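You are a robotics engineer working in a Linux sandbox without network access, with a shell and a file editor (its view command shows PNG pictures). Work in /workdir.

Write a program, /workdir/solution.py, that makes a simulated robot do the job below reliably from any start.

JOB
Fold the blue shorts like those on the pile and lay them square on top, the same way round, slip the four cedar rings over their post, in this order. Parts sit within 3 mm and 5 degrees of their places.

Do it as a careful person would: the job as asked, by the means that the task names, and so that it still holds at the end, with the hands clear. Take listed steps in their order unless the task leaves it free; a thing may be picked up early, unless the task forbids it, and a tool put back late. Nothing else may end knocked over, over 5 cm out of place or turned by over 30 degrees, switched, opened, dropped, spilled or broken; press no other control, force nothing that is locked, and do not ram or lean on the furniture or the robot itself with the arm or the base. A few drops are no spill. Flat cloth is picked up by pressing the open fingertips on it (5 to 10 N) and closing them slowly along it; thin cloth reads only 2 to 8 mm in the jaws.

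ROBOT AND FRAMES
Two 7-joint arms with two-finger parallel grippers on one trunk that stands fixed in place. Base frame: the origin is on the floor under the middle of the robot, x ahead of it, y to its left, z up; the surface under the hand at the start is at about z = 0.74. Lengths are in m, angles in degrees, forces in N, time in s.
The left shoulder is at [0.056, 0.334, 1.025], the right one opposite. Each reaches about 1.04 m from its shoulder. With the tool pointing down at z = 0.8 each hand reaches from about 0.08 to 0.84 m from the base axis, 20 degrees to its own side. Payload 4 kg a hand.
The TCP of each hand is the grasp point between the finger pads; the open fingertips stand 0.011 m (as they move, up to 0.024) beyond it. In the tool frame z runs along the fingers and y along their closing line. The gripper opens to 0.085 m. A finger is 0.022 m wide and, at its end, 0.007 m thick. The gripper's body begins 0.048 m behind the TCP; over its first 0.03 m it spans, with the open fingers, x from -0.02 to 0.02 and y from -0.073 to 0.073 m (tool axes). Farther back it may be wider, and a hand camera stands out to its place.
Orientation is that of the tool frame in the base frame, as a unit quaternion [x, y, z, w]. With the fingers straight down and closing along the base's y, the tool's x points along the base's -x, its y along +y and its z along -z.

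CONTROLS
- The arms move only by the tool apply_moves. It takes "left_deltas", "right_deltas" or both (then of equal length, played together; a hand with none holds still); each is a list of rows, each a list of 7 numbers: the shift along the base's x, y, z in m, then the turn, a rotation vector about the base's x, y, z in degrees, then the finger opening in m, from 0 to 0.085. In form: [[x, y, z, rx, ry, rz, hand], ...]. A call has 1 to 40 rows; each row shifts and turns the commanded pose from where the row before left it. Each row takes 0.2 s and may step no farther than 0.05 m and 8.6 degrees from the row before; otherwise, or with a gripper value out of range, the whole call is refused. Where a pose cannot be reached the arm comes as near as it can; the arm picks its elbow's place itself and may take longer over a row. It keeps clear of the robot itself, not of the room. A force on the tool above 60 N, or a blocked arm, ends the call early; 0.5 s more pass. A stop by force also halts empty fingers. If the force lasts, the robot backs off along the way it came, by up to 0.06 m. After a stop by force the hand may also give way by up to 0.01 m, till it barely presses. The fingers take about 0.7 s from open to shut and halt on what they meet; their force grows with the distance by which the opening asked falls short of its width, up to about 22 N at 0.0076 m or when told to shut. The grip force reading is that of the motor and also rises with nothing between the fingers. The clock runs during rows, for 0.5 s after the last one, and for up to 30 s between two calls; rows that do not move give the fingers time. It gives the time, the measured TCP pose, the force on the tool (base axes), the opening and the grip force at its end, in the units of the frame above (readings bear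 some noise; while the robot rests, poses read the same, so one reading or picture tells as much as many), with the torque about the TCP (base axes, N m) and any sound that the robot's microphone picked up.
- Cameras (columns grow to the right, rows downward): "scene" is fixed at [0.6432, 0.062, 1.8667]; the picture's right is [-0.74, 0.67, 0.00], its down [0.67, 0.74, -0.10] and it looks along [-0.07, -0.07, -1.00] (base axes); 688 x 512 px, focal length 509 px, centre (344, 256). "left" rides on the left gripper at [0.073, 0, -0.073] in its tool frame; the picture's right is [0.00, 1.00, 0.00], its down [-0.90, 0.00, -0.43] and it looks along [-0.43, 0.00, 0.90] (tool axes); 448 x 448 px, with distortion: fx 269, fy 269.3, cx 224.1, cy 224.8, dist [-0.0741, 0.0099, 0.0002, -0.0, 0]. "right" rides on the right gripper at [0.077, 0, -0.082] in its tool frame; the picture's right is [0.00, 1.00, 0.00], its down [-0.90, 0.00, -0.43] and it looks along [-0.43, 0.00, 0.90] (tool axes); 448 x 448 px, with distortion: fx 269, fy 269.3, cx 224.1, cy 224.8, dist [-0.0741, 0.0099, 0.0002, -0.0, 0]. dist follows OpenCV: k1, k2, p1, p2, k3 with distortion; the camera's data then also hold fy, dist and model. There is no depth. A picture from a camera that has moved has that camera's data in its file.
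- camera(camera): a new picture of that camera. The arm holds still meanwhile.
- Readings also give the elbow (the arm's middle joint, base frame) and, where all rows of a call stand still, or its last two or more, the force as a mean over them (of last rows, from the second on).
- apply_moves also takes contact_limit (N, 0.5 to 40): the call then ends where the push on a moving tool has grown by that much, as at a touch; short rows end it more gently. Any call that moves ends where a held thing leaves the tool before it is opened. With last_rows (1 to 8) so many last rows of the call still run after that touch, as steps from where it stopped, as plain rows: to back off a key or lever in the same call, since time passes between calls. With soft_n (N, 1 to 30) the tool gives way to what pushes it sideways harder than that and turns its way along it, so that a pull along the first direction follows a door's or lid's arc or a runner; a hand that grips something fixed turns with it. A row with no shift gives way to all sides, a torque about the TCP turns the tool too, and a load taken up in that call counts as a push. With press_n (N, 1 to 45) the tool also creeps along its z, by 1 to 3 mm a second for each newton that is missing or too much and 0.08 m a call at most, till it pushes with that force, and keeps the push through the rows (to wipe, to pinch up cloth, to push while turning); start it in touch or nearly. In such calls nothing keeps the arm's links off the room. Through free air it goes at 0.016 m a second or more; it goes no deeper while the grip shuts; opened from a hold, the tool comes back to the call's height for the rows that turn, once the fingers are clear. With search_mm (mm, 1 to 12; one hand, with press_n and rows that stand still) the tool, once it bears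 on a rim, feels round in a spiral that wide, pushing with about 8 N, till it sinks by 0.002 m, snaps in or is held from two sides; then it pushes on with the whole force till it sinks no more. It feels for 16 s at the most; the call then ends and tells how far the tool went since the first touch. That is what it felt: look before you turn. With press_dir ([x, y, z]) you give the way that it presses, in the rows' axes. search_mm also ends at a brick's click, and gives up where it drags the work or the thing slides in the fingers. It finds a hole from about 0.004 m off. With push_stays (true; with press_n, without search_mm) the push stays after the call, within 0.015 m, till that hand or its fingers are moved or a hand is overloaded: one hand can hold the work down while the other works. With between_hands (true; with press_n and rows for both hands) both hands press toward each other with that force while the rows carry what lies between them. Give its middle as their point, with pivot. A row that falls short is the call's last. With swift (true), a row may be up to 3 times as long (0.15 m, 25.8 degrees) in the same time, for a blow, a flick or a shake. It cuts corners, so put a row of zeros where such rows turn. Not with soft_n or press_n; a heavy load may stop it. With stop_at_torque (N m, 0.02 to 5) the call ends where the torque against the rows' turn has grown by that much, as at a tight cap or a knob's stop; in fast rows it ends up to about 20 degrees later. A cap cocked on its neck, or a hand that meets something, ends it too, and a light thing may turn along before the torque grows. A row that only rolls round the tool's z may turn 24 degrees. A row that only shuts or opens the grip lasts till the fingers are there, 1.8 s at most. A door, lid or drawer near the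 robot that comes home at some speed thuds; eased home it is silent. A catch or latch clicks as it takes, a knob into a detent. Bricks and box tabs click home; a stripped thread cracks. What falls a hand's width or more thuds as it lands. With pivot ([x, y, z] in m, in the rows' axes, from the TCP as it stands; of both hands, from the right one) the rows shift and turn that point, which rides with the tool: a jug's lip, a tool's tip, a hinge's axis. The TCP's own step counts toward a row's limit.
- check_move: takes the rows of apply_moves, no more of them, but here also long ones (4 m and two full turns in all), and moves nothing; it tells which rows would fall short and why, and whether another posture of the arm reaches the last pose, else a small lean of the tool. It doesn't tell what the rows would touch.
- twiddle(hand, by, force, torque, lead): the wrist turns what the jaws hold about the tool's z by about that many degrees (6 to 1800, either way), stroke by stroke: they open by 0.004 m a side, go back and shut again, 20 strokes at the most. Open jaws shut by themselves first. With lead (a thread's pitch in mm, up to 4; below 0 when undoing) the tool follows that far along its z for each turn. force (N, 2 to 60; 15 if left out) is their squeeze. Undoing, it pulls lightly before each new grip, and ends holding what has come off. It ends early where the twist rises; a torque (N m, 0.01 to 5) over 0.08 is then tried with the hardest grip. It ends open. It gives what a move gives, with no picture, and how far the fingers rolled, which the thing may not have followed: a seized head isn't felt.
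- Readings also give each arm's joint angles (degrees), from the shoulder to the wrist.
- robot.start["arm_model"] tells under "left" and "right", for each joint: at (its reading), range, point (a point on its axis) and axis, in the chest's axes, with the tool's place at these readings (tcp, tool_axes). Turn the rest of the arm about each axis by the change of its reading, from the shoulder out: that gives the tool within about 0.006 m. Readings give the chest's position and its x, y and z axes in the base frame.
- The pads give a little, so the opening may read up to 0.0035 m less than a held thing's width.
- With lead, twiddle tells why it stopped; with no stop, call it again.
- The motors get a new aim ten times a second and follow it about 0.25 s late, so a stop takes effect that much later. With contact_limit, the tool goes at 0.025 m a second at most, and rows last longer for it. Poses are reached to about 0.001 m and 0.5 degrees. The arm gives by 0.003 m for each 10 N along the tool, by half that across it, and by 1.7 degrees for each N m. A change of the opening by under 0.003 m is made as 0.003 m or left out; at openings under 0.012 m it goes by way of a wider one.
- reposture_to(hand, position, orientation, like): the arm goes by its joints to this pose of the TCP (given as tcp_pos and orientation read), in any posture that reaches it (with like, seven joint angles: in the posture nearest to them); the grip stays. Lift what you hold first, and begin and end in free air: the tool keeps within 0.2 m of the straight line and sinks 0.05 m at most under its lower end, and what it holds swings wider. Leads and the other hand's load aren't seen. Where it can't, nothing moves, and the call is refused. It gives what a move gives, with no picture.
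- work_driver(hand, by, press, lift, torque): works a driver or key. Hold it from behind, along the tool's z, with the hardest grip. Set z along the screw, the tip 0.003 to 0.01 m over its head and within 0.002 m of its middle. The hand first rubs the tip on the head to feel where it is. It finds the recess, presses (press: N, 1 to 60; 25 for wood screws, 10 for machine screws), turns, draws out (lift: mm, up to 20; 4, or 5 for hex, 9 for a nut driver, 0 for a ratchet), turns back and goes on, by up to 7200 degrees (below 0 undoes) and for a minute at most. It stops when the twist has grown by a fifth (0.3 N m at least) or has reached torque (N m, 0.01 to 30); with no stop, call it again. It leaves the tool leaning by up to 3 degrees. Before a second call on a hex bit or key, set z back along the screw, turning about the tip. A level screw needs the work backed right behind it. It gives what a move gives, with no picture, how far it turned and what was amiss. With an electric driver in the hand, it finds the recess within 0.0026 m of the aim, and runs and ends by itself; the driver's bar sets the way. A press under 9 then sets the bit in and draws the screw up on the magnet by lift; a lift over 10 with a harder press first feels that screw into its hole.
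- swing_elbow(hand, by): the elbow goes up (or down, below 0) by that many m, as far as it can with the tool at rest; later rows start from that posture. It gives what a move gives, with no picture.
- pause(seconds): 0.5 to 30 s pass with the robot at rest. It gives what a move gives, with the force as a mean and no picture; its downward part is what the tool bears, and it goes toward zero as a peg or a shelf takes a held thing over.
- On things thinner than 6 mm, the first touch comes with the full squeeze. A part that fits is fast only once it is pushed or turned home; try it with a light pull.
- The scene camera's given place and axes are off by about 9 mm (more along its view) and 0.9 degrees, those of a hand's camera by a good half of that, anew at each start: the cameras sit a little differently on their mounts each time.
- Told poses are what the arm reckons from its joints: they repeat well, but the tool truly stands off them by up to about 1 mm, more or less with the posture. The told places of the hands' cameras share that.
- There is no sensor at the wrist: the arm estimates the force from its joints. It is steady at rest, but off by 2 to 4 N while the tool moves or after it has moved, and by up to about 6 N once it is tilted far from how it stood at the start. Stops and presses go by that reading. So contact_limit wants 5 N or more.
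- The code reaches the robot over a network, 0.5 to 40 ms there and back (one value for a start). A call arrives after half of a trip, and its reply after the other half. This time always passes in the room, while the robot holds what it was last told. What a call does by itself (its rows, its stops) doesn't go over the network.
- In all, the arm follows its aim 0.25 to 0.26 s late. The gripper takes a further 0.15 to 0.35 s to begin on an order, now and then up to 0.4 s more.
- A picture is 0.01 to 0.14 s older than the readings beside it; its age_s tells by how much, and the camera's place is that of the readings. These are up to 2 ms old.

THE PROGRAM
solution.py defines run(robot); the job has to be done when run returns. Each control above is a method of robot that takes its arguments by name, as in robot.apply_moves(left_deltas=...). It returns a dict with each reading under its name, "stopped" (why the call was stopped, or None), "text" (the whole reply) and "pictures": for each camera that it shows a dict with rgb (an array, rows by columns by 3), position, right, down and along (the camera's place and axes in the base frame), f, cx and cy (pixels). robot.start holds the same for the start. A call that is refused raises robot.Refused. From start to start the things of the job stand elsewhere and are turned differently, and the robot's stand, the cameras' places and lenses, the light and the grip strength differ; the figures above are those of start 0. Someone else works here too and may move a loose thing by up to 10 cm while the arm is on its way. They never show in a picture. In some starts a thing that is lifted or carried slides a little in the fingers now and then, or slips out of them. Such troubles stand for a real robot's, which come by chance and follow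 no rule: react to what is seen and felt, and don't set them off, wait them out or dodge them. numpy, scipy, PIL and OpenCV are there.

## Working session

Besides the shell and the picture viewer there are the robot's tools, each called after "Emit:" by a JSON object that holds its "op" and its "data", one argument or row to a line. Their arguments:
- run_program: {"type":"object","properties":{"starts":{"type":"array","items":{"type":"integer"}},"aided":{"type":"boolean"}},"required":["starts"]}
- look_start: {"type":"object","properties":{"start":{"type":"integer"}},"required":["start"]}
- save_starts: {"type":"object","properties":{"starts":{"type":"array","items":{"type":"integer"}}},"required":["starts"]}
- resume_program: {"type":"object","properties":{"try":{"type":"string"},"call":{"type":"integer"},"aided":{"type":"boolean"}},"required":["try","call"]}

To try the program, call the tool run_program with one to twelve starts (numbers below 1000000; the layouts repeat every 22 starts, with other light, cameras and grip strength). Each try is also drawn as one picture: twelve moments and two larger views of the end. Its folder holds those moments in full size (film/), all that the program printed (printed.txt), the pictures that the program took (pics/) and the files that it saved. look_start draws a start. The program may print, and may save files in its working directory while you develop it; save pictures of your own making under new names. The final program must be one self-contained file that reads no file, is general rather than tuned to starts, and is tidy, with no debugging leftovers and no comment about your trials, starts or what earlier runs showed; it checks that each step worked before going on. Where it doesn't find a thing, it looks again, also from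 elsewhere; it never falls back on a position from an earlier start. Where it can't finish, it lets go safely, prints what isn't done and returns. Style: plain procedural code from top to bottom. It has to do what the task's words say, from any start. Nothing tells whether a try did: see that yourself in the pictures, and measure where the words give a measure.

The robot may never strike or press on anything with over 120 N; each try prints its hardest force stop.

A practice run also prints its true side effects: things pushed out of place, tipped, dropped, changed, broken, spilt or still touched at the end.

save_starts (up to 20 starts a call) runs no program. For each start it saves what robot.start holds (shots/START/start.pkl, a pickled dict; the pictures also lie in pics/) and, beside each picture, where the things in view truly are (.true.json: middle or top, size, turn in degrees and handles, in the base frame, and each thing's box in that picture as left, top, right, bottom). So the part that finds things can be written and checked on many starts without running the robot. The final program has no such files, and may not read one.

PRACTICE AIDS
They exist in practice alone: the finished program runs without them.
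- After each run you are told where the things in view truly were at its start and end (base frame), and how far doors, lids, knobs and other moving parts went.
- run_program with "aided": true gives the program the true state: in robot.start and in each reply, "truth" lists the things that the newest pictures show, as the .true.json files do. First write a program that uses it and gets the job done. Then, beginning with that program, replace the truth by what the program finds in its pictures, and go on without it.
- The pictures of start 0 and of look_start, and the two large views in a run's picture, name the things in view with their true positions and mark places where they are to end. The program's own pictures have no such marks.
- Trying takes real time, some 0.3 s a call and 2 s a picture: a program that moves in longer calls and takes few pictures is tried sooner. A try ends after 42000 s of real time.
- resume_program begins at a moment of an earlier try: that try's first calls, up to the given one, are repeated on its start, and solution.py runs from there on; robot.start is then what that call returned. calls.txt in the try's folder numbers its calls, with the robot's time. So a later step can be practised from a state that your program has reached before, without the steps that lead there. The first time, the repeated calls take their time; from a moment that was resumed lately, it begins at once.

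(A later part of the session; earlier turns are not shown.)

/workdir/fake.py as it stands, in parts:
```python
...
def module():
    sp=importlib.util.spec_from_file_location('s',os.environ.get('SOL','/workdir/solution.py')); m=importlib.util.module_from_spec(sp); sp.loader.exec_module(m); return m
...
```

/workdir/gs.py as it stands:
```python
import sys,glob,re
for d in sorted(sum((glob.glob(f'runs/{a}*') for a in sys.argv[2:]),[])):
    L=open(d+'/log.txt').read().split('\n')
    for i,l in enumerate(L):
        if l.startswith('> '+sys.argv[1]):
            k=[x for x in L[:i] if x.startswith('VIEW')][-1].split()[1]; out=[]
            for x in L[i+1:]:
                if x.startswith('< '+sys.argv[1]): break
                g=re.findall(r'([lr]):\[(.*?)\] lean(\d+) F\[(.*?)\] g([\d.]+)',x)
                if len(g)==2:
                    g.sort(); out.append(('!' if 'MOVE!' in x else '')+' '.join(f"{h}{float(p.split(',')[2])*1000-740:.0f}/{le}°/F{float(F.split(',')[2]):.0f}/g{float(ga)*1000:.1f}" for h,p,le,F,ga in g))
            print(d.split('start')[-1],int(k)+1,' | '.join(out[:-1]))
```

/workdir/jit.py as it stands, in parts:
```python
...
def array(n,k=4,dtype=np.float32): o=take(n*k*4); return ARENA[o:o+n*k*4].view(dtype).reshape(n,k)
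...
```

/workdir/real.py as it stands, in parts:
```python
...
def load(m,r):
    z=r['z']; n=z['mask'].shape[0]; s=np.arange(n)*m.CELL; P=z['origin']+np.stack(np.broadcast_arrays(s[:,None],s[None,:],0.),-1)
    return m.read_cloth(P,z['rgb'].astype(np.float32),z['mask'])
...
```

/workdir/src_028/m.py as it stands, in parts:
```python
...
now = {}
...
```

```bash
cd /workdir; python - <<'EOF'
import re,glob,numpy as np
for d in sorted(glob.glob('runs/029_*')):
    L=open(d+'/log.txt').read().split('\n')
    for i,l in enumerate(L):
        if l.startswith('PILEPOSE'):
            o,a=[np.array(eval(x)) for x in re.findall(r'\[.*?\]',l)]
            j=[k for k in range(i) if L[k].startswith('> lay')][-1]
            p=np.array(eval(re.findall(r'\[0, (\[.*?\])',L[j])[0])); r=np.array([a[1],-a[0],0])
            T=eval(L[i-1][6:]); f=lambda q:np.round(1000*np.array([(np.array(q)-o)@a,(np.array(q)-o)@r])).astype(int).tolist()
            print(d[-4:],L[i-2],'place',f(p),'corners',[f(c) for c in T['own_corners']],'neck',T['neck'] and f(T['neck']), {k:T[k] for k in T if k in('size','top_z')})
            if d[-4:] in('5025','5027'): print(*[x[:230] for x in L[j+4:i-3]],sep='\n')
EOF
```

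```text
5024 NEAT False place [25, 114] corners [[201, 270], [169, 281], [231, 178], [228, 199]] neck [246, 40] {'top_z': 0.817}
5024 NEAT True place [25, 113] corners [[184, 268], [187, 249], [250, 176], [227, 202]] neck [255, 49] {'top_z': 0.808}
5025 NEAT False place [25, 122] corners [[183, 287], [172, 312], [225, 260], [231, 194]] neck [114, 239] {'top_z': 0.831}
< stack True
> smooth real=3573 [0.557, -0.502, 0.74]
   move t=432.9 real=3664 r:[0.556, -0.502, 0.859] lean0 F[0.2, 0.2, -0.5] g0.0127 
   MOVE! t=436.0 real=3724 r:[0.558, -0.502, 0.809] lean0 F[-0.2, 1.4, 4.2] g0.0127 ["stopped in row 2 (right hand): the force on the tool changed by as much as was asked; the commanded pose now lies on the row's line, as far alon
   move t=437.9 real=3783 r:[0.557, -0.502, 0.801] lean0 F[-0.3, -0.5, 4.4] g0.0812 
   move t=439.5 real=3815 r:[0.557, -0.502, 0.899] lean0 F[-0.4, -0.4, 0.2] g0.0853 
< smooth None
> smooth real=3815 [0.539, -0.358, 0.74]
   move t=442.4 real=3821 r:[0.539, -0.358, 0.86] lean0 F[0.3, 0.7, -1.4] g0.0127 
   MOVE! t=445.5 real=3883 r:[0.539, -0.358, 0.809] lean0 F[1.0, 1.1, 1.3] g0.0127 ["stopped in row 2 (right hand): the force on the tool changed by as much as was asked; the commanded pose now lies on the row's line, as far along
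   move t=447.4 real=3930 r:[0.538, -0.358, 0.801] lean0 F[-0.3, 0.8, 0.5] g0.0799 
   move t=449.0 real=3966 r:[0.538, -0.359, 0.9] lean1 F[-0.4, 0.3, -0.5] g0.0853 
< smooth None
5026 NEAT False place [24, 97] corners [[199, 258], [163, 267], [252, 120], [241, 131]] neck [241, -25] {'top_z': 0.813}
5027 NEAT False place [25, 121] corners [[248, -61], [172, 286], [241, 174], [292, -2]] neck [248, 1] {'top_z': 0.817}
< stack True
> smooth real=3539 [0.508, -0.426, 0.74]
   move t=466.1 real=3567 r:[0.508, -0.425, 0.859] lean0 F[-0.3, 0.2, 0.8] g0.0133 
   MOVE! t=469.5 real=3625 r:[0.51, -0.425, 0.802] lean0 F[-2.7, -0.7, 1.8] g0.0133 ["stopped in row 2 (right hand): the force on the tool changed by as much as was asked; the commanded pose now lies on the row's line, as far alon
   move t=471.5 real=3671 r:[0.509, -0.426, 0.793] lean0 F[-3.1, -1.0, 0.9] g0.0805 
   move t=473.1 real=3691 r:[0.508, -0.425, 0.9] lean0 F[-0.8, 2.4, -1.0] g0.0851 
< smooth None
> smooth real=3691 [0.531, -0.282, 0.74]
   move t=476.9 real=3699 r:[0.531, -0.282, 0.86] lean1 F[-2.6, -1.2, -1.2] g0.0133 
   MOVE! t=480.2 real=3745 r:[0.532, -0.283, 0.803] lean0 F[-2.6, -1.3, 1.1] g0.0129 ["stopped in row 2 (right hand): the force on the tool changed by as much as was asked; the commanded pose now lies on the row's line, as far alo
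   move t=482.3 real=3800 r:[0.532, -0.283, 0.795] lean0 F[-2.2, -2.1, -0.3] g0.0801 
   move t=484.2 real=3826 r:[0.532, -0.282, 0.899] lean0 F[-2.9, 0.5, -1.7] g0.0851 
< smooth None
5028 NEAT True place [25, 121] corners [[220, 266], [190, 286], [234, 189], [251, 179]] neck [271, 51] {'top_z': 0.806}
5030 NEAT False place [24, 120] corners [[224, 252], [203, 282], [226, 215], [238, 167]] neck [247, 26] {'top_z': 0.818}
5031 NEAT True place [25, 116] corners [[214, 263], [160, 286], [260, 192], [240, 194]] neck [260, 30] {'top_z': 0.812}
5032 NEAT True place [25, 125] corners [[212, 259], [193, 290], [249, 198], [244, 170]] neck [251, 34] {'top_z': 0.807}
5033 NEAT True place [24, 116] corners [[208, 269], [174, 286], [242, 213], [206, 197]] neck [264, 55] {'top_z': 0.815}
5034 NEAT True place [25, 119] corners [[193, 278], [176, 288], [240, 205], [256, 181]] neck [240, 23] {'top_z': 0.81}
5035 NEAT False place [24, 123] corners [[190, 283], [323, -11], [291, -77], [238, 232]] neck [240, 65] {'top_z': 0.811}
```

```bash
cd /workdir; export OMP_NUM_THREADS=1; python - <<'EOF'
import pickle,numpy as np
from fake import module
m=module()
m.now.update(pickle.load(open('runs/029_start5026/world.pkl','rb')))
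f,a=m.now['table']; print(f,a)
for p in ([0.584,-0.18,.74],[0.576,-0.17,.74],[0.565,-0.168,.74]): print((np.array(p)-f)@a)
EOF
grep -v "^<\|^>" runs/029_start5029/log.txt | grep -n "MOVE!" | tail -6 | cut -c1-330; awk '/^> halve/{f++} f==1{print} /^< halve/{if(f==1)exit}' runs/029_start5029/log.txt | cut -c1-250; grep "halved_neatly\|^> take_up\|^> fetch" runs/029_start5029/log.txt; for r in 024 025 026 027; do python gs.py stack $r 2>/dev/null | cut -c1-130; done; cat tv.py | head -30
```

```text
[ 0.32668333 -0.39739401  0.74      ] [ 0.70710678 -0.70710678 -0.        ]
0.028229580826522074
0.015501658765164225
0.006309270609739106
123:   MOVE! t=486.3 real=2774 l:[0.763, 0.482, 1.031] lean52 F[-4.5, 0.9, -3.2] g0.0044 r:[0.356, 0.461, 1.028] lean52 F[-0.2, 0.1, 0.3] g0.004 ["stopped in row 6 (left hand): the force on the tool changed by as much as was asked; the commanded pose now lies on the row's line, as far along as the tool got"]
131:   MOVE! t=527.9 real=3361 l:[0.432, 0.699, 1.039] lean0 F[1.8, -3.0, 0.3] g0.0036 r:[0.575, 0.286, 1.036] lean30 F[-2.9, 3.3, -0.8] g0.0061 ["stopped in row 11 (right hand): the force on the tool changed by as much as was asked; the commanded pose now lies on the row's line, as far along as the tool got"]
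150:   MOVE! t=618.5 real=4119 l:[0.769, 0.543, 0.765] lean6 F[1.0, 2.3, 0.5] g0.042 r:[0.405, 0.53, 0.766] lean55 F[-4.2, 0.8, 0.6] g0.0269 ['stopped in row 4 (right hand): the held thing left the tool; the commanded pose is now the measured one']
161:   MOVE! t=680.1 real=4496 l:[0.701, 0.795, 1.036] lean32 F[-3.9, 1.3, -1.7] g0.0048 r:[0.302, 0.616, 1.02] lean64 F[-0.3, 1.0, -0.8] g0.0036 ['stopped in row 6 (left hand): the arm was blocked (arm near the other arm); the commanded pose is now the measured one']
169:   MOVE! t=722.0 real=4898 l:[0.364, 0.519, 1.008] lean0 F[4.8, 0.1, -1.3] g0.0053 r:[0.629, 0.388, 0.997] lean54 F[-5.5, 2.1, 0.1] g0.004 ["stopped in row 7 (left hand): the force on the tool changed by as much as was asked; the commanded pose now lies on the row's line, as far along as the tool got"]
182:   MOVE! t=776.4 real=5526 l:[0.775, 0.54, 0.906] lean12 F[-3.5, 2.3, -0.9] g0.0021 r:[0.386, 0.526, 0.899] lean55 F[-0.2, 0.1, 0.5] g0.0092 ["stopped in row 9 (left hand): the force on the tool changed by as much as was asked; the commanded pose now lies on the row's line, as far along as the tool got"]
> halve real=3987 left <ways> [[0.767, 0.604, 0.745], [0.766, 0.482, 0.745]]
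> slide real=3987 left [0.767, 0.604, 0.745] [0.767, 0.57, 0.745]
   move t=596.2 real=3998 l:[0.77, 0.605, 0.87] lean12 F[-0.6, 2.1, -0.9] g0.0 
   move t=598.8 real=4026 l:[0.768, 0.57, 0.815] lean8 F[-0.3, 1.5, -2.0] g0.0 
< slide None
> slide real=4026 left [0.766, 0.482, 0.745] [0.767, 0.516, 0.745]
   move t=600.5 real=4032 l:[0.768, 0.57, 0.899] lean10 F[-0.3, 1.9, -0.3] g0.0853 
   move t=604.5 real=4041 l:[0.767, 0.482, 0.87] lean4 F[0.6, 2.0, 0.0] g0.0 
   move t=607.0 real=4062 l:[0.768, 0.517, 0.815] lean4 F[0.6, 1.0, -0.5] g0.0 
< slide None
   move t=608.0 real=4065 l:[0.768, 0.517, 0.899] lean8 F[0.2, 1.3, -0.7] g0.0853 
   move t=616.8 real=4091 l:[0.77, 0.543, 0.753] lean6 F[0.9, 1.9, 0.2] g0.0853 r:[0.378, 0.539, 0.757] lean54 F[-2.9, -1.3, 4.6] g0.0853 
   MOVE! t=618.5 real=4119 l:[0.769, 0.543, 0.765] lean6 F[1.0, 2.3, 0.5] g0.042 r:[0.405, 0.53, 0.766] lean55 F[-4.2, 0.8, 0.6] g0.0269 ['stopped in row 4 (right hand): the held thing left the tool; the commanded pose is now the measured one']
   move t=620.8 real=4154 l:[0.769, 0.543, 0.899] lean10 F[-0.5, 3.4, -1.1] g0.0853 r:[0.404, 0.53, 0.901] lean55 F[-2.4, -0.3, 0.8] g0.0848 
< grip False
< halve None
> fetch real=4191 [0.376, 0.703, 0.745] [0.776, 0.752, 0.745]
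< halved_neatly False
> fetch real=5860 [0.534, 0.575, 0.745] [0.577, 0.224, 0.745]
22 10 l24/8°/F4/g55.3 r23/17°/F0/g70.4 | l27/13°/F7/g6.5 r29/21°/F4/g5.6 | l64/47°/F6/g4.1 r63/47°/F2/g2.7
5 12 l23/7°/F4/g60.4 r20/10°/F2/g75.7 | l28/13°/F7/g7.7 r30/16°/F8/g10.0 | l64/47°/F6/g4.4 r64/46°/F10/g8.0
86 14 l25/9°/F3/g49.9 r22/7°/F2/g65.3 | l27/14°/F5/g2.3 r28/13°/F4/g6.7 | l82/79°/F1/g2.3 r62/47°/F6/g5.2
100 14 l24/8°/F1/g54.8 r21/10°/F2/g69.9 | l31/14°/F10/g4.1 r27/15°/F4/g8.4 | l66/54°/F6/g4.1 r67/47°/F8/g4.3
101 18 l24/8°/F3/g55.7 r22/52°/F4/g70.1 | l28/13°/F6/g7.0 r31/54°/F9/g4.5 | l54/74°/F0/g2.9 r63/47°/F-0/g3.5
105 9 l26/16°/F4/g55.2 r21/7°/F1/g70.0 | l27/19°/F6/g2.5 r25/13°/F3/g2.8 | l66/53°/F3/g2.0 r62/47°/F3/g2.8
105 17 l24/8°/F5/g55.7 r22/14°/F3/g70.0 | l32/14°/F11/g7.3 r29/18°/F6/g5.6 | l64/53°/F9/g5.9 r65/47°/F5/g4.5
108 15 l23/8°/F2/g55.3 r22/9°/F3/g70.5 | l29/13°/F5/g7.3 r28/14°/F5/g7.5 | l80/78°/F1/g3.2 r62/47°/F9/g3.5
109 8 l26/16°/F2/g55.1 r21/7°/F2/g69.8 | l28/19°/F3/g6.1 r29/13°/F9/g6.1 | l62/47°/F5/g2.9 r63/47°/F8/g4.7
89 10 l28/39°/F5/g55.8 r20/7°/F2/g70.4 | l28/40°/F2/g6.1 r26/14°/F3/g4.1 | !l201/38°/F-2/g0.0 r206/13°/F-2/g4.1 | l66/49°/F-1/g0.0
90 16 l24/8°/F5/g54.8 r22/56°/F3/g70.0 | l28/13°/F8/g6.3 r25/57°/F3/g7.9 | l56/75°/F12/g3.3 r72/49°/F-1/g5.6
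91 12 l22/8°/F1/g55.1 r20/6°/F3/g70.3 | l27/13°/F3/g5.3 r30/13°/F11/g7.6 | l83/80°/F-3/g2.3 r62/47°/F12/g6.9
93 8 l26/16°/F5/g55.3 r20/7°/F3/g70.5 | l29/19°/F4/g2.5 r28/13°/F7/g6.7 | l63/47°/F4/g2.5 r64/48°/F4/g4.0
95 12 l24/8°/F1/g55.5 r24/48°/F6/g70.0 | l26/13°/F2/g3.2 r26/49°/F6/g6.0 | l52/76°/F0/g2.7 r67/47°/F-0/g4.0
95 20 l30/8°/F-2/g55.2 r38/62°/F2/g70.4 | !l26/9°/F-1/g45.2 r30/62°/F2/g56.4
95 22 !l30/8°/F-2/g55.2 r49/62°/F2/g70.4
95 24 l31/8°/F-1/g55.2 r39/62°/F2/g70.4 | !l26/10°/F-0/g45.2 r31/62°/F2/g56.4
98 12 l23/8°/F-2/g55.2 r21/7°/F3/g70.4 | l28/13°/F2/g6.4 r30/13°/F8/g7.2 | l82/82°/F-4/g4.5 r62/47°/F11/g5.1
5000 10 l26/21°/F5/g55.6 r20/6°/F2/g70.0 | l27/24°/F6/g3.6 r26/14°/F8/g5.6 | l62/49°/F2/g3.2 r62/47°/F5/g4.4
5001 10 l23/7°/F5/g55.6 r23/46°/F4/g70.5 | l26/13°/F12/g3.6 r28/48°/F7/g8.1 | l55/81°/F8/g3.6 r65/47°/F6/g6.4
5001 17 l23/7°/F7/g55.3 r23/42°/F3/g70.5 | l26/13°/F9/g7.5 r26/44°/F5/g3.6 | !l214/12°/F2/g0.0 r214/40°/F-2/g3.6 | l51/79°/F0/g0.0
5002 10 l25/14°/F5/g55.5 r20/6°/F5/g70.7 | l27/18°/F7/g7.6 r27/14°/F8/g4.9 | l64/52°/F6/g4.2 r60/47°/F5/g4.2
5002 18 l24/7°/F4/g55.5 r21/8°/F2/g70.7 | l26/13°/F9/g5.7 r28/15°/F8/g6.8 | l63/52°/F3/g3.4 r63/47°/F7/g6.8
5003 10 l26/39°/F4/g55.1 r20/6°/F4/g70.9 | l28/40°/F7/g5.9 r27/14°/F8/g4.0 | l62/48°/F7/g5.0 r61/47°/F8/g3.6
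5004 10 l21/7°/F4/g55.2 r20/5°/F6/g70.8 | l28/14°/F7/g4.8 r28/13°/F9/g4.0 | l81/79°/F-0/g2.4 r58/47°/F9/g3.6
5005 9 l26/14°/F5/g56.0 r20/6°/F5/g70.9 | l27/18°/F7/g3.2 r28/14°/F10/g10.8 | l60/48°/F1/g2.9 r58/46°/F6/g8.7
5005 16 l25/12°/F5/g55.7 r20/5°/F4/g70.9 | l27/17°/F6/g7.2 r26/14°/F7/g8.0 | l64/49°/F6/g3.6 r61/47°/F6/g4.7
5006 9 l26/14°/F5/g55.7 r20/6°/F4/g70.4 | l30/18°/F10/g3.5 r26/14°/F6/g6.8 | l66/47°/F10/g3.3 r66/47°/F11/g4.0
5007 21 l23/7°/F5/g55.6 r24/45°/F5/g70.4 | l26/13°/F6/g2.4 r30/46°/F8/g3.2
5007 23 l23/7°/F3/g55.6 r24/48°/F4/g70.0 | l26/13°/F5/g7.2 r27/50°/F7/g9.6 | l58/70°/F3/g2.4 r73/53°/F-1/g9.2
5008 18 l24/7°/F6/g55.5 r25/40°/F3/g70.7 | l25/13°/F6/g7.2 r29/42°/F11/g10.3 | l51/80°/F1/g2.3 r68/48°/F6/g4.2
5009 9 l26/16°/F2/g55.5 r20/6°/F5/g70.7 | l28/19°/F4/g7.8 r28/14°/F9/g7.0 | l66/51°/F5/g3.7 r62/47°/F9/g5.2
5010 8 l26/18°/F4/g55.1 r20/5°/F7/g70.9 | l30/21°/F7/g3.3 r28/14°/F10/g5.0 | l64/48°/F7/g3.3 r65/48°/F12/g5.0
5012 9 l24/14°/F5/g60.5 r15/5°/F4/g85.1 | l27/18°/F7/g6.7 r27/14°/F6/g10.9 | l64/51°/F3/g2.4 r64/47°/F11/g5.1
5015 10 l24/15°/F6/g60.8 r16/5°/F2/g85.1 | !l29/19°/F3/g5.6 r30/13°/F3/g10.1 | l68/47°/F6/g3.1 r66/47°/F12/g7.6
5015 21 l24/17°/F5/g60.8 r15/5°/F4/g85.1 | l27/21°/F6/g4.5 r27/14°/F7/g8.7 | l67/47°/F8/g3.9 r61/47°/F7/g4.5
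5017 11 l25/43°/F1/g60.0 r15/5°/F2/g85.1 | l27/44°/F4/g5.3 r28/14°/F6/g6.5 | l62/53°/F3/g4.2 r63/47°/F11/g4.9
5019 13 l20/7°/F2/g60.5 r14/5°/F3/g85.1 | l25/12°/F12/g18.7 r28/14°/F8/g5.6 | l83/81°/F-3/g3.6 r61/47°/F11/g5.6
5020 9 l25/27°/F3/g60.4 r17/19°/F5/g85.2 | l31/29°/F8/g6.4 r28/22°/F6/g8.0 | l65/48°/F8/g4.0 r62/48°/F7/g6.0
5022 12 l25/21°/F2/g60.5 r15/5°/F-0/g85.2 | l28/24°/F6/g8.4 r28/14°/F9/g6.7 | !l204/21°/F-1/g0.0 r202/15°/F-2/g4.1 | l67/51°/F-2/g
5022 22 l23/7°/F4/g60.7 r17/9°/F3/g85.2 | l27/14°/F8/g7.2 r27/16°/F7/g4.3 | l66/55°/F3/g4.8 r63/47°/F4/g4.1
5023 11 l23/6°/F5/g60.5 r19/40°/F4/g85.3 | !l31/13°/F8/g4.1 r31/42°/F4/g9.2 | l56/78°/F5/g2.4 r72/47°/F3/g6.1
# views in the table's frame, with grips (orange), releases of the lay before (green), the pile and the reach circles
import sys,re,pickle,cv2,numpy as np
from fake import module
m=module(); run=sys.argv[1]; W=int(sys.argv[2]); N=int(sys.argv[3]); ims=[]
for st in sys.argv[4:]:
    st,a,b=st.split(':'); d=f'runs/{run}_start{st}'; L=open(d+'/log.txt').read(); m.now.update(pickle.load(open(d+'/world.pkl','rb'))); O,A=m.now['table']; Lf=m.leftward(A)
    for k in range(int(a),int(b)+1):
        z=np.load(f'{d}/v{k:02d}.npz'); P=m.grid(z['origin']+[.6,.6,0],.6,m.CELL); S=W/1.3
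        M=np.array([[-Lf[1],-Lf[0],0],[-A[1],-A[0],0]])*m.CELL*S; px=lambda p:np.c_[(.6-(np.atleast_2d(p)-O)@Lf)*S,(.74-(np.atleast_2d(p)-O)@A)*S]; M[:,2]=px(P[0,0])[0]
        rgb=np.clip(z['rgb'].astype(float)*1.25,0,255).astype(np.uint8)[...,::-1]; im=cv2.warpAffine(cv2.GaussianBlur(rgb,(0,0),.5),M,(W,int(.9*S)))
        ip=lambda p:np.round(px(p)).astype(np.int32)
        cv2.polylines(im,[ip(np.array([m.on_table(0,-.8),m.on_table(0,.8),m.on_table(.72,.8),m.on_table(.72,-.8)]))],True,(0,0,255),1)
        for s in (1,-1): cv2.circle(im,tuple(ip(np.array([.057,.334*s,0]))[0].tolist()),int(.95*S),(200,200,200))
        pre=L[:L.index(f'VIEW {k} ')]; T=L[L.index(f'VIEW {k} '):].split('\nVIEW')[0]; op=re.findall(r'> (open_out|spread|halve|stack|take_up|fetch)',T)
        g=T.split('< grip')[0].split('\n')[-2] if '< grip' in T else ''
        for p in re.findall(r'[lr]:(\[.*?\])',g): cv2.drawMarker(im,tuple(ip(np.array(eval(p)))[0].tolist()),(0,140,255),cv2.MARKER_TILTED_CROSS,10,2)
        last=pre.split('\nVIEW')[-1]
        if '< lay' in last:
            for p in re.findall(r'[lr]:(\[.*?\])',last.split('< lay')[0].split('\n')[-3]): cv2.circle(im,tuple(ip(np.array(eval(p)))[0].tolist()),4,(0,255,0),1)
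            pl=eval(re.findall(r'> lay real=\d+ \w+ (\[.*?\]\])',last)[-1]); cv2.arrowedLine(im,*[tuple(ip(np.array(pl[1])-t*np.array(pl[2]))[0].tolist()) for t in (.44,0)],(0,255,0),1,tipLength=.05)
        cv2.putText(im,f"{st}.{k} {op[-1] if op else ''}",(2,12),0,.45,(0,255,255),1,cv2.LINE_AA); ims.append(im)
ims+=[ims[0]*0]*(-len(ims)%N); cv2.imwrite('v/a.png',np.vstack([np.hstack(ims[k:k+N]) for k in range(0,len(ims),N)]))
```

```bash
cd /workdir; export OMP_NUM_THREADS=1; python tv.py 029 400 4 5029:14:22 5030:9:13 5035:8:9 2>&1 | tail -3
```

```text
(no output)
```

View /workdir/v/a.png

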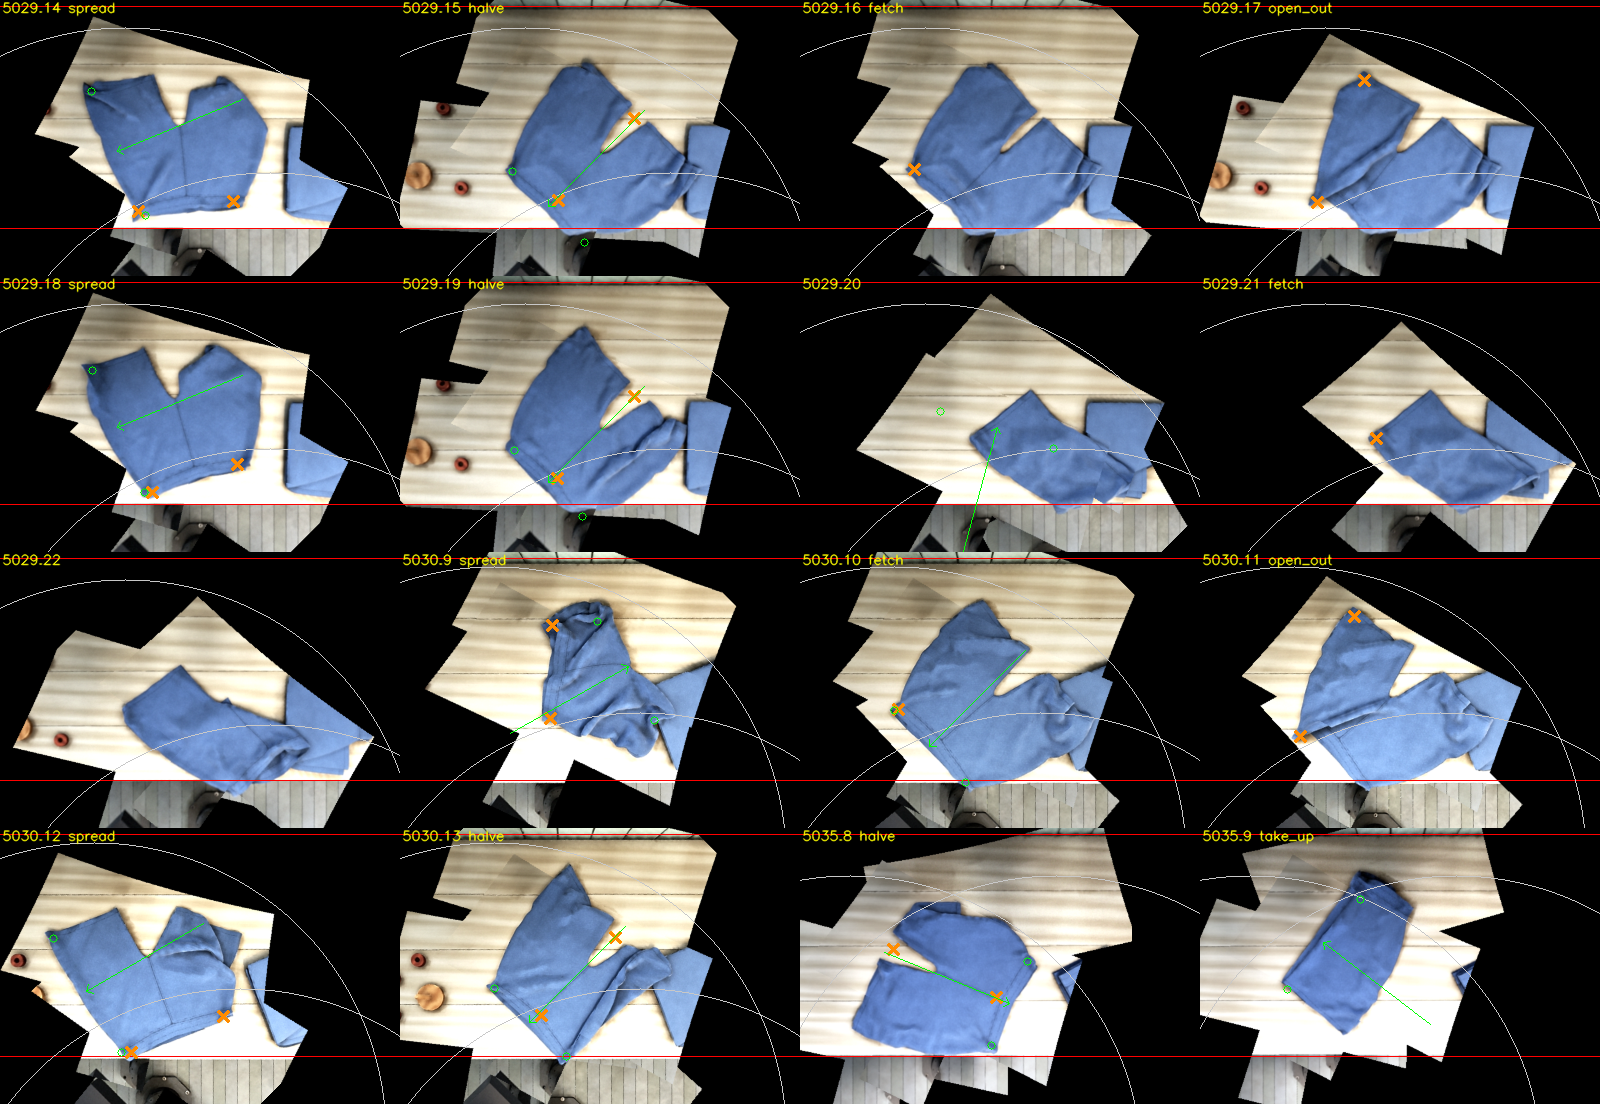

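```bash
cd /workdir; awk '/^> halve/{f++} f==2{print}' runs/029_start5029/log.txt | tail -n +11 | cut -c1-420; cat src/b.py
```

```text
   move t=760.9 real=5317 l:[0.761, 0.514, 0.899] lean6 F[-0.3, 2.2, 0.3] g0.0777 
   move t=769.3 real=5353 l:[0.763, 0.541, 0.752] lean4 F[0.2, 2.0, 0.4] g0.0853 r:[0.37, 0.538, 0.757] lean55 F[-3.0, 1.3, 4.4] g0.0853 
   move t=772.9 real=5450 l:[0.763, 0.54, 0.767] lean4 F[1.4, 3.0, 5.9] g0.0057 r:[0.399, 0.528, 0.764] lean55 F[-4.6, 0.3, 6.8] g0.0092 
< grip True
> tauten real=5450 0.15 0.445
   move t=774.0 real=5478 l:[0.756, 0.54, 0.906] lean8 F[1.1, 2.3, -1.7] g0.0021 r:[0.404, 0.527, 0.895] lean54 F[-2.2, 0.0, -0.1] g0.0092 
   MOVE! t=776.4 real=5526 l:[0.775, 0.54, 0.906] lean12 F[-3.5, 2.3, -0.9] g0.0021 r:[0.386, 0.526, 0.899] lean55 F[-0.2, 0.1, 0.5] g0.0092 ["stopped in row 9 (left hand): the force on the tool changed by as much as was asked; the commanded pose now lies on the row's line, as far along as the tool got"]
< tauten 0.388
> lay real=5526 left [0.471, [0.608, 0.554, 0.74], [0.866, 0.5, 0.0]] 0.388 {'left': 0.25, 'right': 0.19}
   move t=783.2 real=5682 l:[0.514, 0.72, 0.772] lean1 F[1.7, -1.3, 2.1] g0.0021 r:[0.689, 0.377, 0.799] lean60 F[-5.7, 2.9, 0.9] g0.0032 
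   move t=786.1 real=5746 l:[0.515, 0.771, 0.897] lean1 F[0.1, 2.3, 1.7] g0.0853 r:[0.735, 0.351, 0.9] lean60 F[-2.8, 0.6, 0.6] g0.0853 
< lay True
< halve [0.5, -0.866, -0.0]
VIEW 20 pic 72 0.085 {'own_corners': [[0.754, 0.421, 0.746], [0.524, 0.593, 0.762], [0.615, 0.184, 0.754], [0.686, 0.188, 0.779]], 'neck': [0.6, 0.208, 0.748], 'top_z': 0.825, 'lies_open': 0.43}
< fit_shape [[0.78, 0.379, 0.74], [-0.124, -0.992, -0.0], 0.101, 0.022]
< halved_neatly False
VIEW 21 pic 73 0.084 {'own_corners': [[0.754, 0.421, 0.746], [0.524, 0.593, 0.762], [0.615, 0.184, 0.754], [0.686, 0.188, 0.779]], 'neck': [0.6, 0.208, 0.748], 'top_z': 0.825, 'lies_open': 0.43}
< find_waist None
> open_out real=5859 [0.328, [0.534, 0.575, 0.745], [0.577, 0.224, 0.745], None]
> fetch real=5860 [0.534, 0.575, 0.745] [0.577, 0.224, 0.745]
   move t=811.1 real=5879 l:[0.535, 0.575, 0.763] lean0 F[0.2, 3.8, 1.7] g0.0451 
   move t=813.2 real=5921 l:[0.534, 0.576, 0.766] lean0 F[0.8, 2.0, 4.9] g0.0044 
< grip True
   move t=815.0 real=5960 l:[0.43, 0.689, 0.77] lean0 F[1.5, 2.2, -0.3] g0.004 
   move t=817.1 real=5994 l:[0.397, 0.726, 0.9] lean0 F[0.0, 2.8, 0.4] g0.0853 
< fetch None
VIEW 22 pic 75 0.123 {'own_corners': [[0.68, 0.5, 0.747], [0.423, 0.707, 0.751], [0.482, 0.258, 0.756], [0.692, 0.207, 0.778]], 'neck': [0.545, 0.258, 0.766], 'top_z': 0.802, 'lies_open': 0.54}
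TIME
Traceback (most recent call last):
  File "solution.py", line 1988, in run
    try: _run(robot)
         ~~~~^^^^^^^
  File "solution.py", line 1908, in run
    if not fold_shorts():
           ~~~~~~~~~~~^^
  File "solution.py", line 2006, in fold_shorts
    try: ok = _fold_shorts()
              ~~~~~~~~~~~~^^
  File "solution.py", line 1963, in g
    r = f(*a, **k)
  File "solution.py", line 1893, in fold_shorts
    ahead = flatten_and_halve()
  File "solution.py", line 1790, in flatten_and_halve
    view = find_shorts(0.33 if small else 0.48, 0.012 if small else 0.005)
  File "solution.py", line 1979, in find_shorts
    if time.time() - T0 > CAP + 1200 * (a[0] == 0.44): raise TimeoutError
                                                       ^^^^^^^^^^^^^^^^^^
TimeoutError



# ---------------------------------------------------------------- moving the pile

def look_at_pile(height=0.5):
    return look(placed(PILE_MIDDLE, *now["pile"]), height, now["height"], pile=True)


def find_pile(view):
    """Note where a view shows the pile, even if the shorts touch it. False if its outline does not fit."""
    if view:
        headings = heading(now["pile"][1]) + np.array([-20, 0, 20])
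        origin, ahead, apart, _ = fit_shape(view, now["outline"], headings, placed(PILE_MIDDLE, *now["pile"]))
        if np.median(apart) < 0.008:
            now["pile"] = origin, ahead
            return True
    return False


def pile_offset(goal):
    """The shift of the pile's middle and the turn that lead to a goal."""
    return placed(PILE_MIDDLE, *goal) - placed(PILE_MIDDLE, *now["pile"]), wrap(heading(goal[1]) - heading(now["pile"][1]))


def pile_error(goal):
    shift, roll = pile_offset(goal)
    return np.hypot(span(shift, 0), 0.003 * roll)


def drag(goal):
    """Press the open fingertips on the bare pile and draw it toward a pose."""
    shift, roll = pile_offset(goal)
    part = min(1, 30 / max(abs(roll), 1))
    start = at(placed(PILE_MIDDLE, *now["pile"]), TABLE + PILE_HEIGHT)
    hand = nearest(start, start + part * shift)
    closing = outward(hand, start + 0.3 * part * shift) + 90 - 0.3 * part * roll
    poses = []
    for k in np.linspace(0, part, 4):
        rotation = level(hand, start + k * shift + 0.03 * UP, way(closing + 1.2 * k * roll))
        poses.append((start + k * shift - tip_offset(rotation, 0.08), rotation, 0.08, 3))
    p, rotation = poses[0][:2]
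    rest(other(hand))
    travel(hand, p + 0.1 * UP, reaching(hand, p + 0.1 * UP, rotation))
    go(hand, p + 0.015 * UP, rotation, 0.08)
    go(hand, p - 0.006 * UP, contact_limit=6)
    sunk = (position(hand) - p)[2] * UP
    move({hand: [(q + sunk, *others) for q, *others in poses[:1] + poses]}, step=0.015, press_n=26, press_dir=[0, 0, -1])
    rise(hand)
    now["pile"] = part_way(now["pile"], goal, part)
    return True


def prodding(hand, start, end, normal):
    """A rotation in which the shut fingertips push the pile's side while the rest of the hand stays clear of it. Or None."""
    out = outward(hand, end)
    for lean in range(0, 65, 8):
        for skew in (0, -25, 25):
            for camera in (way(out), normal, -normal):
                rotation = frame(turn(way(out + skew - 90), lean).apply(-UP), camera)
                offset = tip_offset(rotation, 0)
                body = rotation.apply(hand_corners(0)[4:]) - offset
                if ((body[:, 2] > np.where(body @ normal > -0.005, 0.06, 0.004)).all() and abs(wrap(yaw_of(rotation) - out)) < 140
                        and all(slack(hand, p - offset, rotation) > 0 for p in (start, end))):
                    return rotation
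    return None


def work_left(goal, shift, roll):
    """How much pushing these offsets from a goal need. What lies too far out is hard to bring back, and turning drives it out."""
    middle = placed(PILE_MIDDLE, *goal)
    arm = at(middle - shoulder(nearest(middle)))
    beyond = over(-dot(shift, unit(arm)) + 0.0006 * abs(roll) + 0.15 * abs(dot(shift, leftward(unit(arm)))), 0)
    return np.hypot(span(shift, 0), 0.003 * roll) + 2 * beyond * (span(arm, 0) > 0.64)


def plan_pushes(goal):
    """Straight pushes on the pile's sides, the best first: the work left, start, end, the side's normal, the pile's new pose."""
    side, part, slant = (values.ravel() for values in np.meshgrid(range(4), np.linspace(0, 1, 11), (-20, -10, 0, 10, 20)))
    first, last = (placed(PILE_SIDES[side, k], *now["pile"]) for k in (0, 1))
    start, normal = first + part[:, None] * (last - first), -leftward(unit(last - first))
    along, arm = way(heading(normal) + slant), start - placed(PILE_MIDDLE, *now["pile"])
    shift, roll = pile_offset(goal)
    turned, slips, ends = 0 * part, 0 * part, []
    for length in np.arange(0.004, 0.17, 0.004):
        lever = span(arm, 0)[:, None] * way(heading(arm) + turned)
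        spin = np.cross(lever, along)[:, 2] / (PILE_GYRATION ** 2 + dot(arm, arm))
        slips += 0.0002 * over(abs(wrap(heading(along - spin[:, None] * leftward(lever)) - heading(normal) - turned)), 25)
        turned = turned + np.degrees(0.004 * spin)
        moved = length * along + arm - span(arm, 0)[:, None] * way(heading(arm) + turned)
        work = np.maximum(*(work_left(goal, shift - k * moved, roll - k * turned) for k in (1, 1.15)))
        ends.append((work + slips + 0.1 * length, length + 0 * part, turned, *moved.T))
    ends = np.array(ends)
    works, lengths, turned, *moved = ends[ends[:, 0].argmin(0), :, range(len(part))].T
    for k in np.argsort(works):
        ahead = way(heading(now["pile"][1]) + turned[k])
        origin = start[k] - arm[k] + np.transpose(moved)[k] - placed(PILE_MIDDLE, 0, ahead)
        yield works[k], start[k] - 0.035 * along[k], start[k] + (lengths[k] - 0.008) * along[k], normal[k], (origin, ahead)


def push(goal):
    """Give the pile the best push toward a pose that a hand can make."""
    obstacles = np.vstack([now["shorts"], *(thing["place"] for thing in now["things"])])
    for work, start, end, normal, pose in plan_pushes(goal):
        worthwhile = work < work_left(goal, *pile_offset(goal)) - 0.002 and (span(obstacles, start - 0.03 * normal) > 0.07).all()
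        for hand in sorted(HANDS, key=lambda hand: span(end, shoulder(hand))) if worthwhile else []:
            rotation = prodding(hand, start, end, normal)
            if rotation is not None:
                start, end = (at(p, TABLE + 0.005) - tip_offset(rotation, 0) for p in (start, end))
                rest(other(hand))
                hover(hand, start, rotation)
                go(hand, start + 0.06 * UP, rotation, 0.0)
                if move({hand: [(start, None, None, 2), (end, None, None, int(span(start, end) / 0.02) + 1)]}):
                    now["pile"] = pose
                back = position(hand) + 0.02 * unit(start - end)
                move({hand: [(back,), (back + 0.06 * UP, reaching(hand, back + 0.06 * UP, rotation))]})
                return True
    return False


def move_pile(goal, tolerance, bare):
    """Bring the pile to a pose, looking after each stroke.

    Pushing it from the side keeps its layers together. It is only drawn while it is bare, where no push would do.
    """
    for attempt in range(12):
        before, middle, shift = now["pile"], placed(PILE_MIDDLE, *now["pile"]), pile_offset(goal)[0]
        inward = span(middle, shoulder(nearest(middle))) - span(middle + shift, shoulder(nearest(middle)))
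        strokes = [drag] if bare and inward > 0.06 else [push] + [drag] * int(bare and pile_error(goal) > 0.04)
        if pile_error(goal) < tolerance or not any(stroke(goal) for stroke in strokes):
            break
        if not any(find_pile(look_at_pile(height)) for height in (0.5, 0.58)) or pile_error(before) < 0.002:
            break
    return pile_error(goal) < 0.045
```

```bash
cd /workdir; sed -n 120,200p src/l.py; grep -h "BERTH\|^PILE " runs/029_start5029/log.txt runs/029_start5030/log.txt runs/029_start5026/log.txt | cut -c1-200
```

```text
def plan_spreading(lead, line=None):
    """Lay the shorts hanging from their waist where they can be halved next. The hands' line now has this heading."""
    def then(point):
        cost = np.minimum(*(halving_cost(hand, point(-0.02, 0), point(0.42, 0)) + now["halving"][hand][0] for hand in HANDS))
        cost += 6 * (off_table(point(0, 0), 0.06) + off_table(point(0.45, 0), 0.09) + on_berth(point(0.45, 0), 0.1))
        return cost + (0 if line is None else 0.0006 * abs(wrap(heading(SIDE[lead] * (point(0, 1) - point(0, 0))) - line)))

    return plan_lay(lead, 0.30, 0.44, 0.29, then)


def plan_opening(lead, width, holder):
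    """Lay the shorts hanging from two corners so that their waist can be taken and spread next.

    If they hang from a side seam, the waistband trails from the hand named as holder; else it lies aslant at the far end.
    """
    side = 1 if holder == lead else -1
    waist = ((0.335, side * (width / 2 + 0.03)), (0, side * width / 2))[::side] if holder else ((0.36, -0.02), (0.17, 0.23))

    def then(point):
        ends = [point(*end) for end in waist]
        return np.minimum(*(0.6 * taking_cost(*ends[::SIDE[hand]]) + now["spreading"][hand][0] for hand in HANDS))

    return plan_lay(lead, width, 0.42, max(0.23, width / 2 + 0.05), then)


def plan_folding():
    """Plan where the shorts are halved and spread, for each hand as the lead. Returns the least cost."""
    now["halving"] = {hand: plan_halving(hand) for hand in HANDS}
    now["spreading"] = {hand: plan_spreading(hand) for hand in HANDS}
    return min(plan[0] for plan in now["spreading"].values())


def plan_unfolding():
    """Plan all lays, also those that come before the spreading: for each lead, and each hand at the waist."""
    plan_folding()
    now["openings"] = {(lead, holder): plan_opening(lead, 0.43, holder) for lead in HANDS for holder in (None, *HANDS)}


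def part_way(pose, goal, part):
    """The pile's pose when it has gone this part of the way to a goal."""
    ahead = way(heading(pose[1]) + part * wrap(heading(goal[1]) - heading(pose[1])))
    middle = (1 - part) * placed(PILE_MIDDLE, *pose) + part * placed(PILE_MIDDLE, *goal)
    return middle - placed(PILE_MIDDLE, 0, ahead), ahead


def barred(goal):
    """Whether the shorts lie in the pile's way to a goal."""
    return np.any([on_pile(now["shorts"][::15, None], 0.03, part_way(now["pile"], goal, part)) for part in (0.5, 1)], (0, 1))


def stacking_cost(pose):
    """The cost of laying the shorts on the pile with both hands, if the pile lay so."""
    cost = 0
    for hand, right in zip(HANDS, (0.06, 0.22)):
        start, end = placed((0.32, right), *pose), placed((0.015, right), *pose)
        cost += 8 * (strain(hand, end) + over(0.42, span(end, shoulder(hand))) + over(dot(start - now["table"][0], now["table"][1]), 0.61))
        cost += 8 * (over(span(start, shoulder(hand)), 1.0) + behind_trunk(hand, start))
        cost += 0.004 * over(abs(wrap(heading(pose[1]) - outward(hand, end))), 90)
    return cost


def choose_berth():
    """The pose for the pile in which both hands reach over it and there is room to fold the shorts beside it."""
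    start, shifts = now["pile"], np.arange(-0.5, 0.5, 0.02)
    depth, along, roll = (values.ravel() for values in np.meshgrid(shifts, shifts, np.arange(-90, 91, 7.5)))
    middle, ahead = placed(PILE_MIDDLE, *start) + on_table(depth, along) - on_table(0, 0), way(heading(start[1]) + roll)
    goal, far = (middle - placed(PILE_MIDDLE, 0, ahead), ahead), np.hypot(depth, along)
    cost = stacking_cost(goal) + 0.1 * (far > 0.01) + 0.6 * far + 0.0025 * abs(roll) + 0.002 * over(abs(roll), 200 * far)
    cost += 8 * np.minimum(*(over(span(middle, shoulder(hand)), 0.88) for hand in HANDS))
    cost += sum(16 * off_table(placed(corner, *goal), 0.015) for corner in PILE[[0, 1, 7, 9]])
    cost += 0.2 * barred(goal)
    options = []
    for lane in shifts[1::2]:
        k = np.argmin(cost + (abs(along - lane) > 0.001) * 9)
        if cost[k] < cost.min() + 0.5:
            now["berth"] = goal[0][k], goal[1][k]
            options.append((cost[k] + plan_folding(), now["berth"]))
    return min(options, key=lambda option: option[0])[1]
BERTH [0.835, 0.226, 0.74] -49.504 from [0.878, 0.438, 0.74] 32.996
PILE [0.882, 0.321, 0.74] 6.183 guess [0.875, 0.323, 0.74] 3.012
PILE [0.856, 0.201, 0.74] -22.145 guess [0.851, 0.206, 0.74] -25.048
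PILE [0.817, 0.128, 0.74] -42.559 guess [0.811, 0.131, 0.74] -44.025
PILE [0.854, 0.202, 0.74] -43.432 guess [0.853, 0.19, 0.74] -45.795
PILE [0.845, 0.188, 0.74] -43.903 guess [0.843, 0.185, 0.74] -44.685
PILE [0.82, 0.157, 0.74] -44.686 guess [0.816, 0.156, 0.74] -46.253
PILE [0.851, 0.21, 0.74] -46.978 guess [0.845, 0.198, 0.74] -46.721
BERTH [0.826, 0.192, 0.74] -24.929 from [0.911, 0.164, 0.74] 27.571
PILE [0.874, 0.18, 0.74] 12.953 guess [0.862, 0.18, 0.74] -2.429
PILE [0.881, 0.236, 0.74] -17.896 guess [0.88, 0.236, 0.74] -19.009
PILE [0.861, 0.18, 0.74] -22.991 guess [0.856, 0.177, 0.74] -24.411
PILE [0.841, 0.154, 0.74] -23.448 guess [0.839, 0.151, 0.74] -23.869
PILE [0.847, 0.195, 0.74] -23.97 guess [0.847, 0.185, 0.74] -24.754
PILE [0.848, 0.195, 0.74] -23.643 guess [0.847, 0.195, 0.74] -23.97
BERTH [0.411, -0.61, 0.74] 3.23 from [0.283, -0.992, 0.74] -49.27
PILE [0.355, -0.787, 0.74] -18.21 guess [0.356, -0.774, 0.74] -19.27
PILE [0.409, -0.618, 0.74] 5.38 guess [0.411, -0.61, 0.74] 3.23
PILE [0.408, -0.619, 0.74] 5.859 guess [0.409, -0.618, 0.74] 5.38
```

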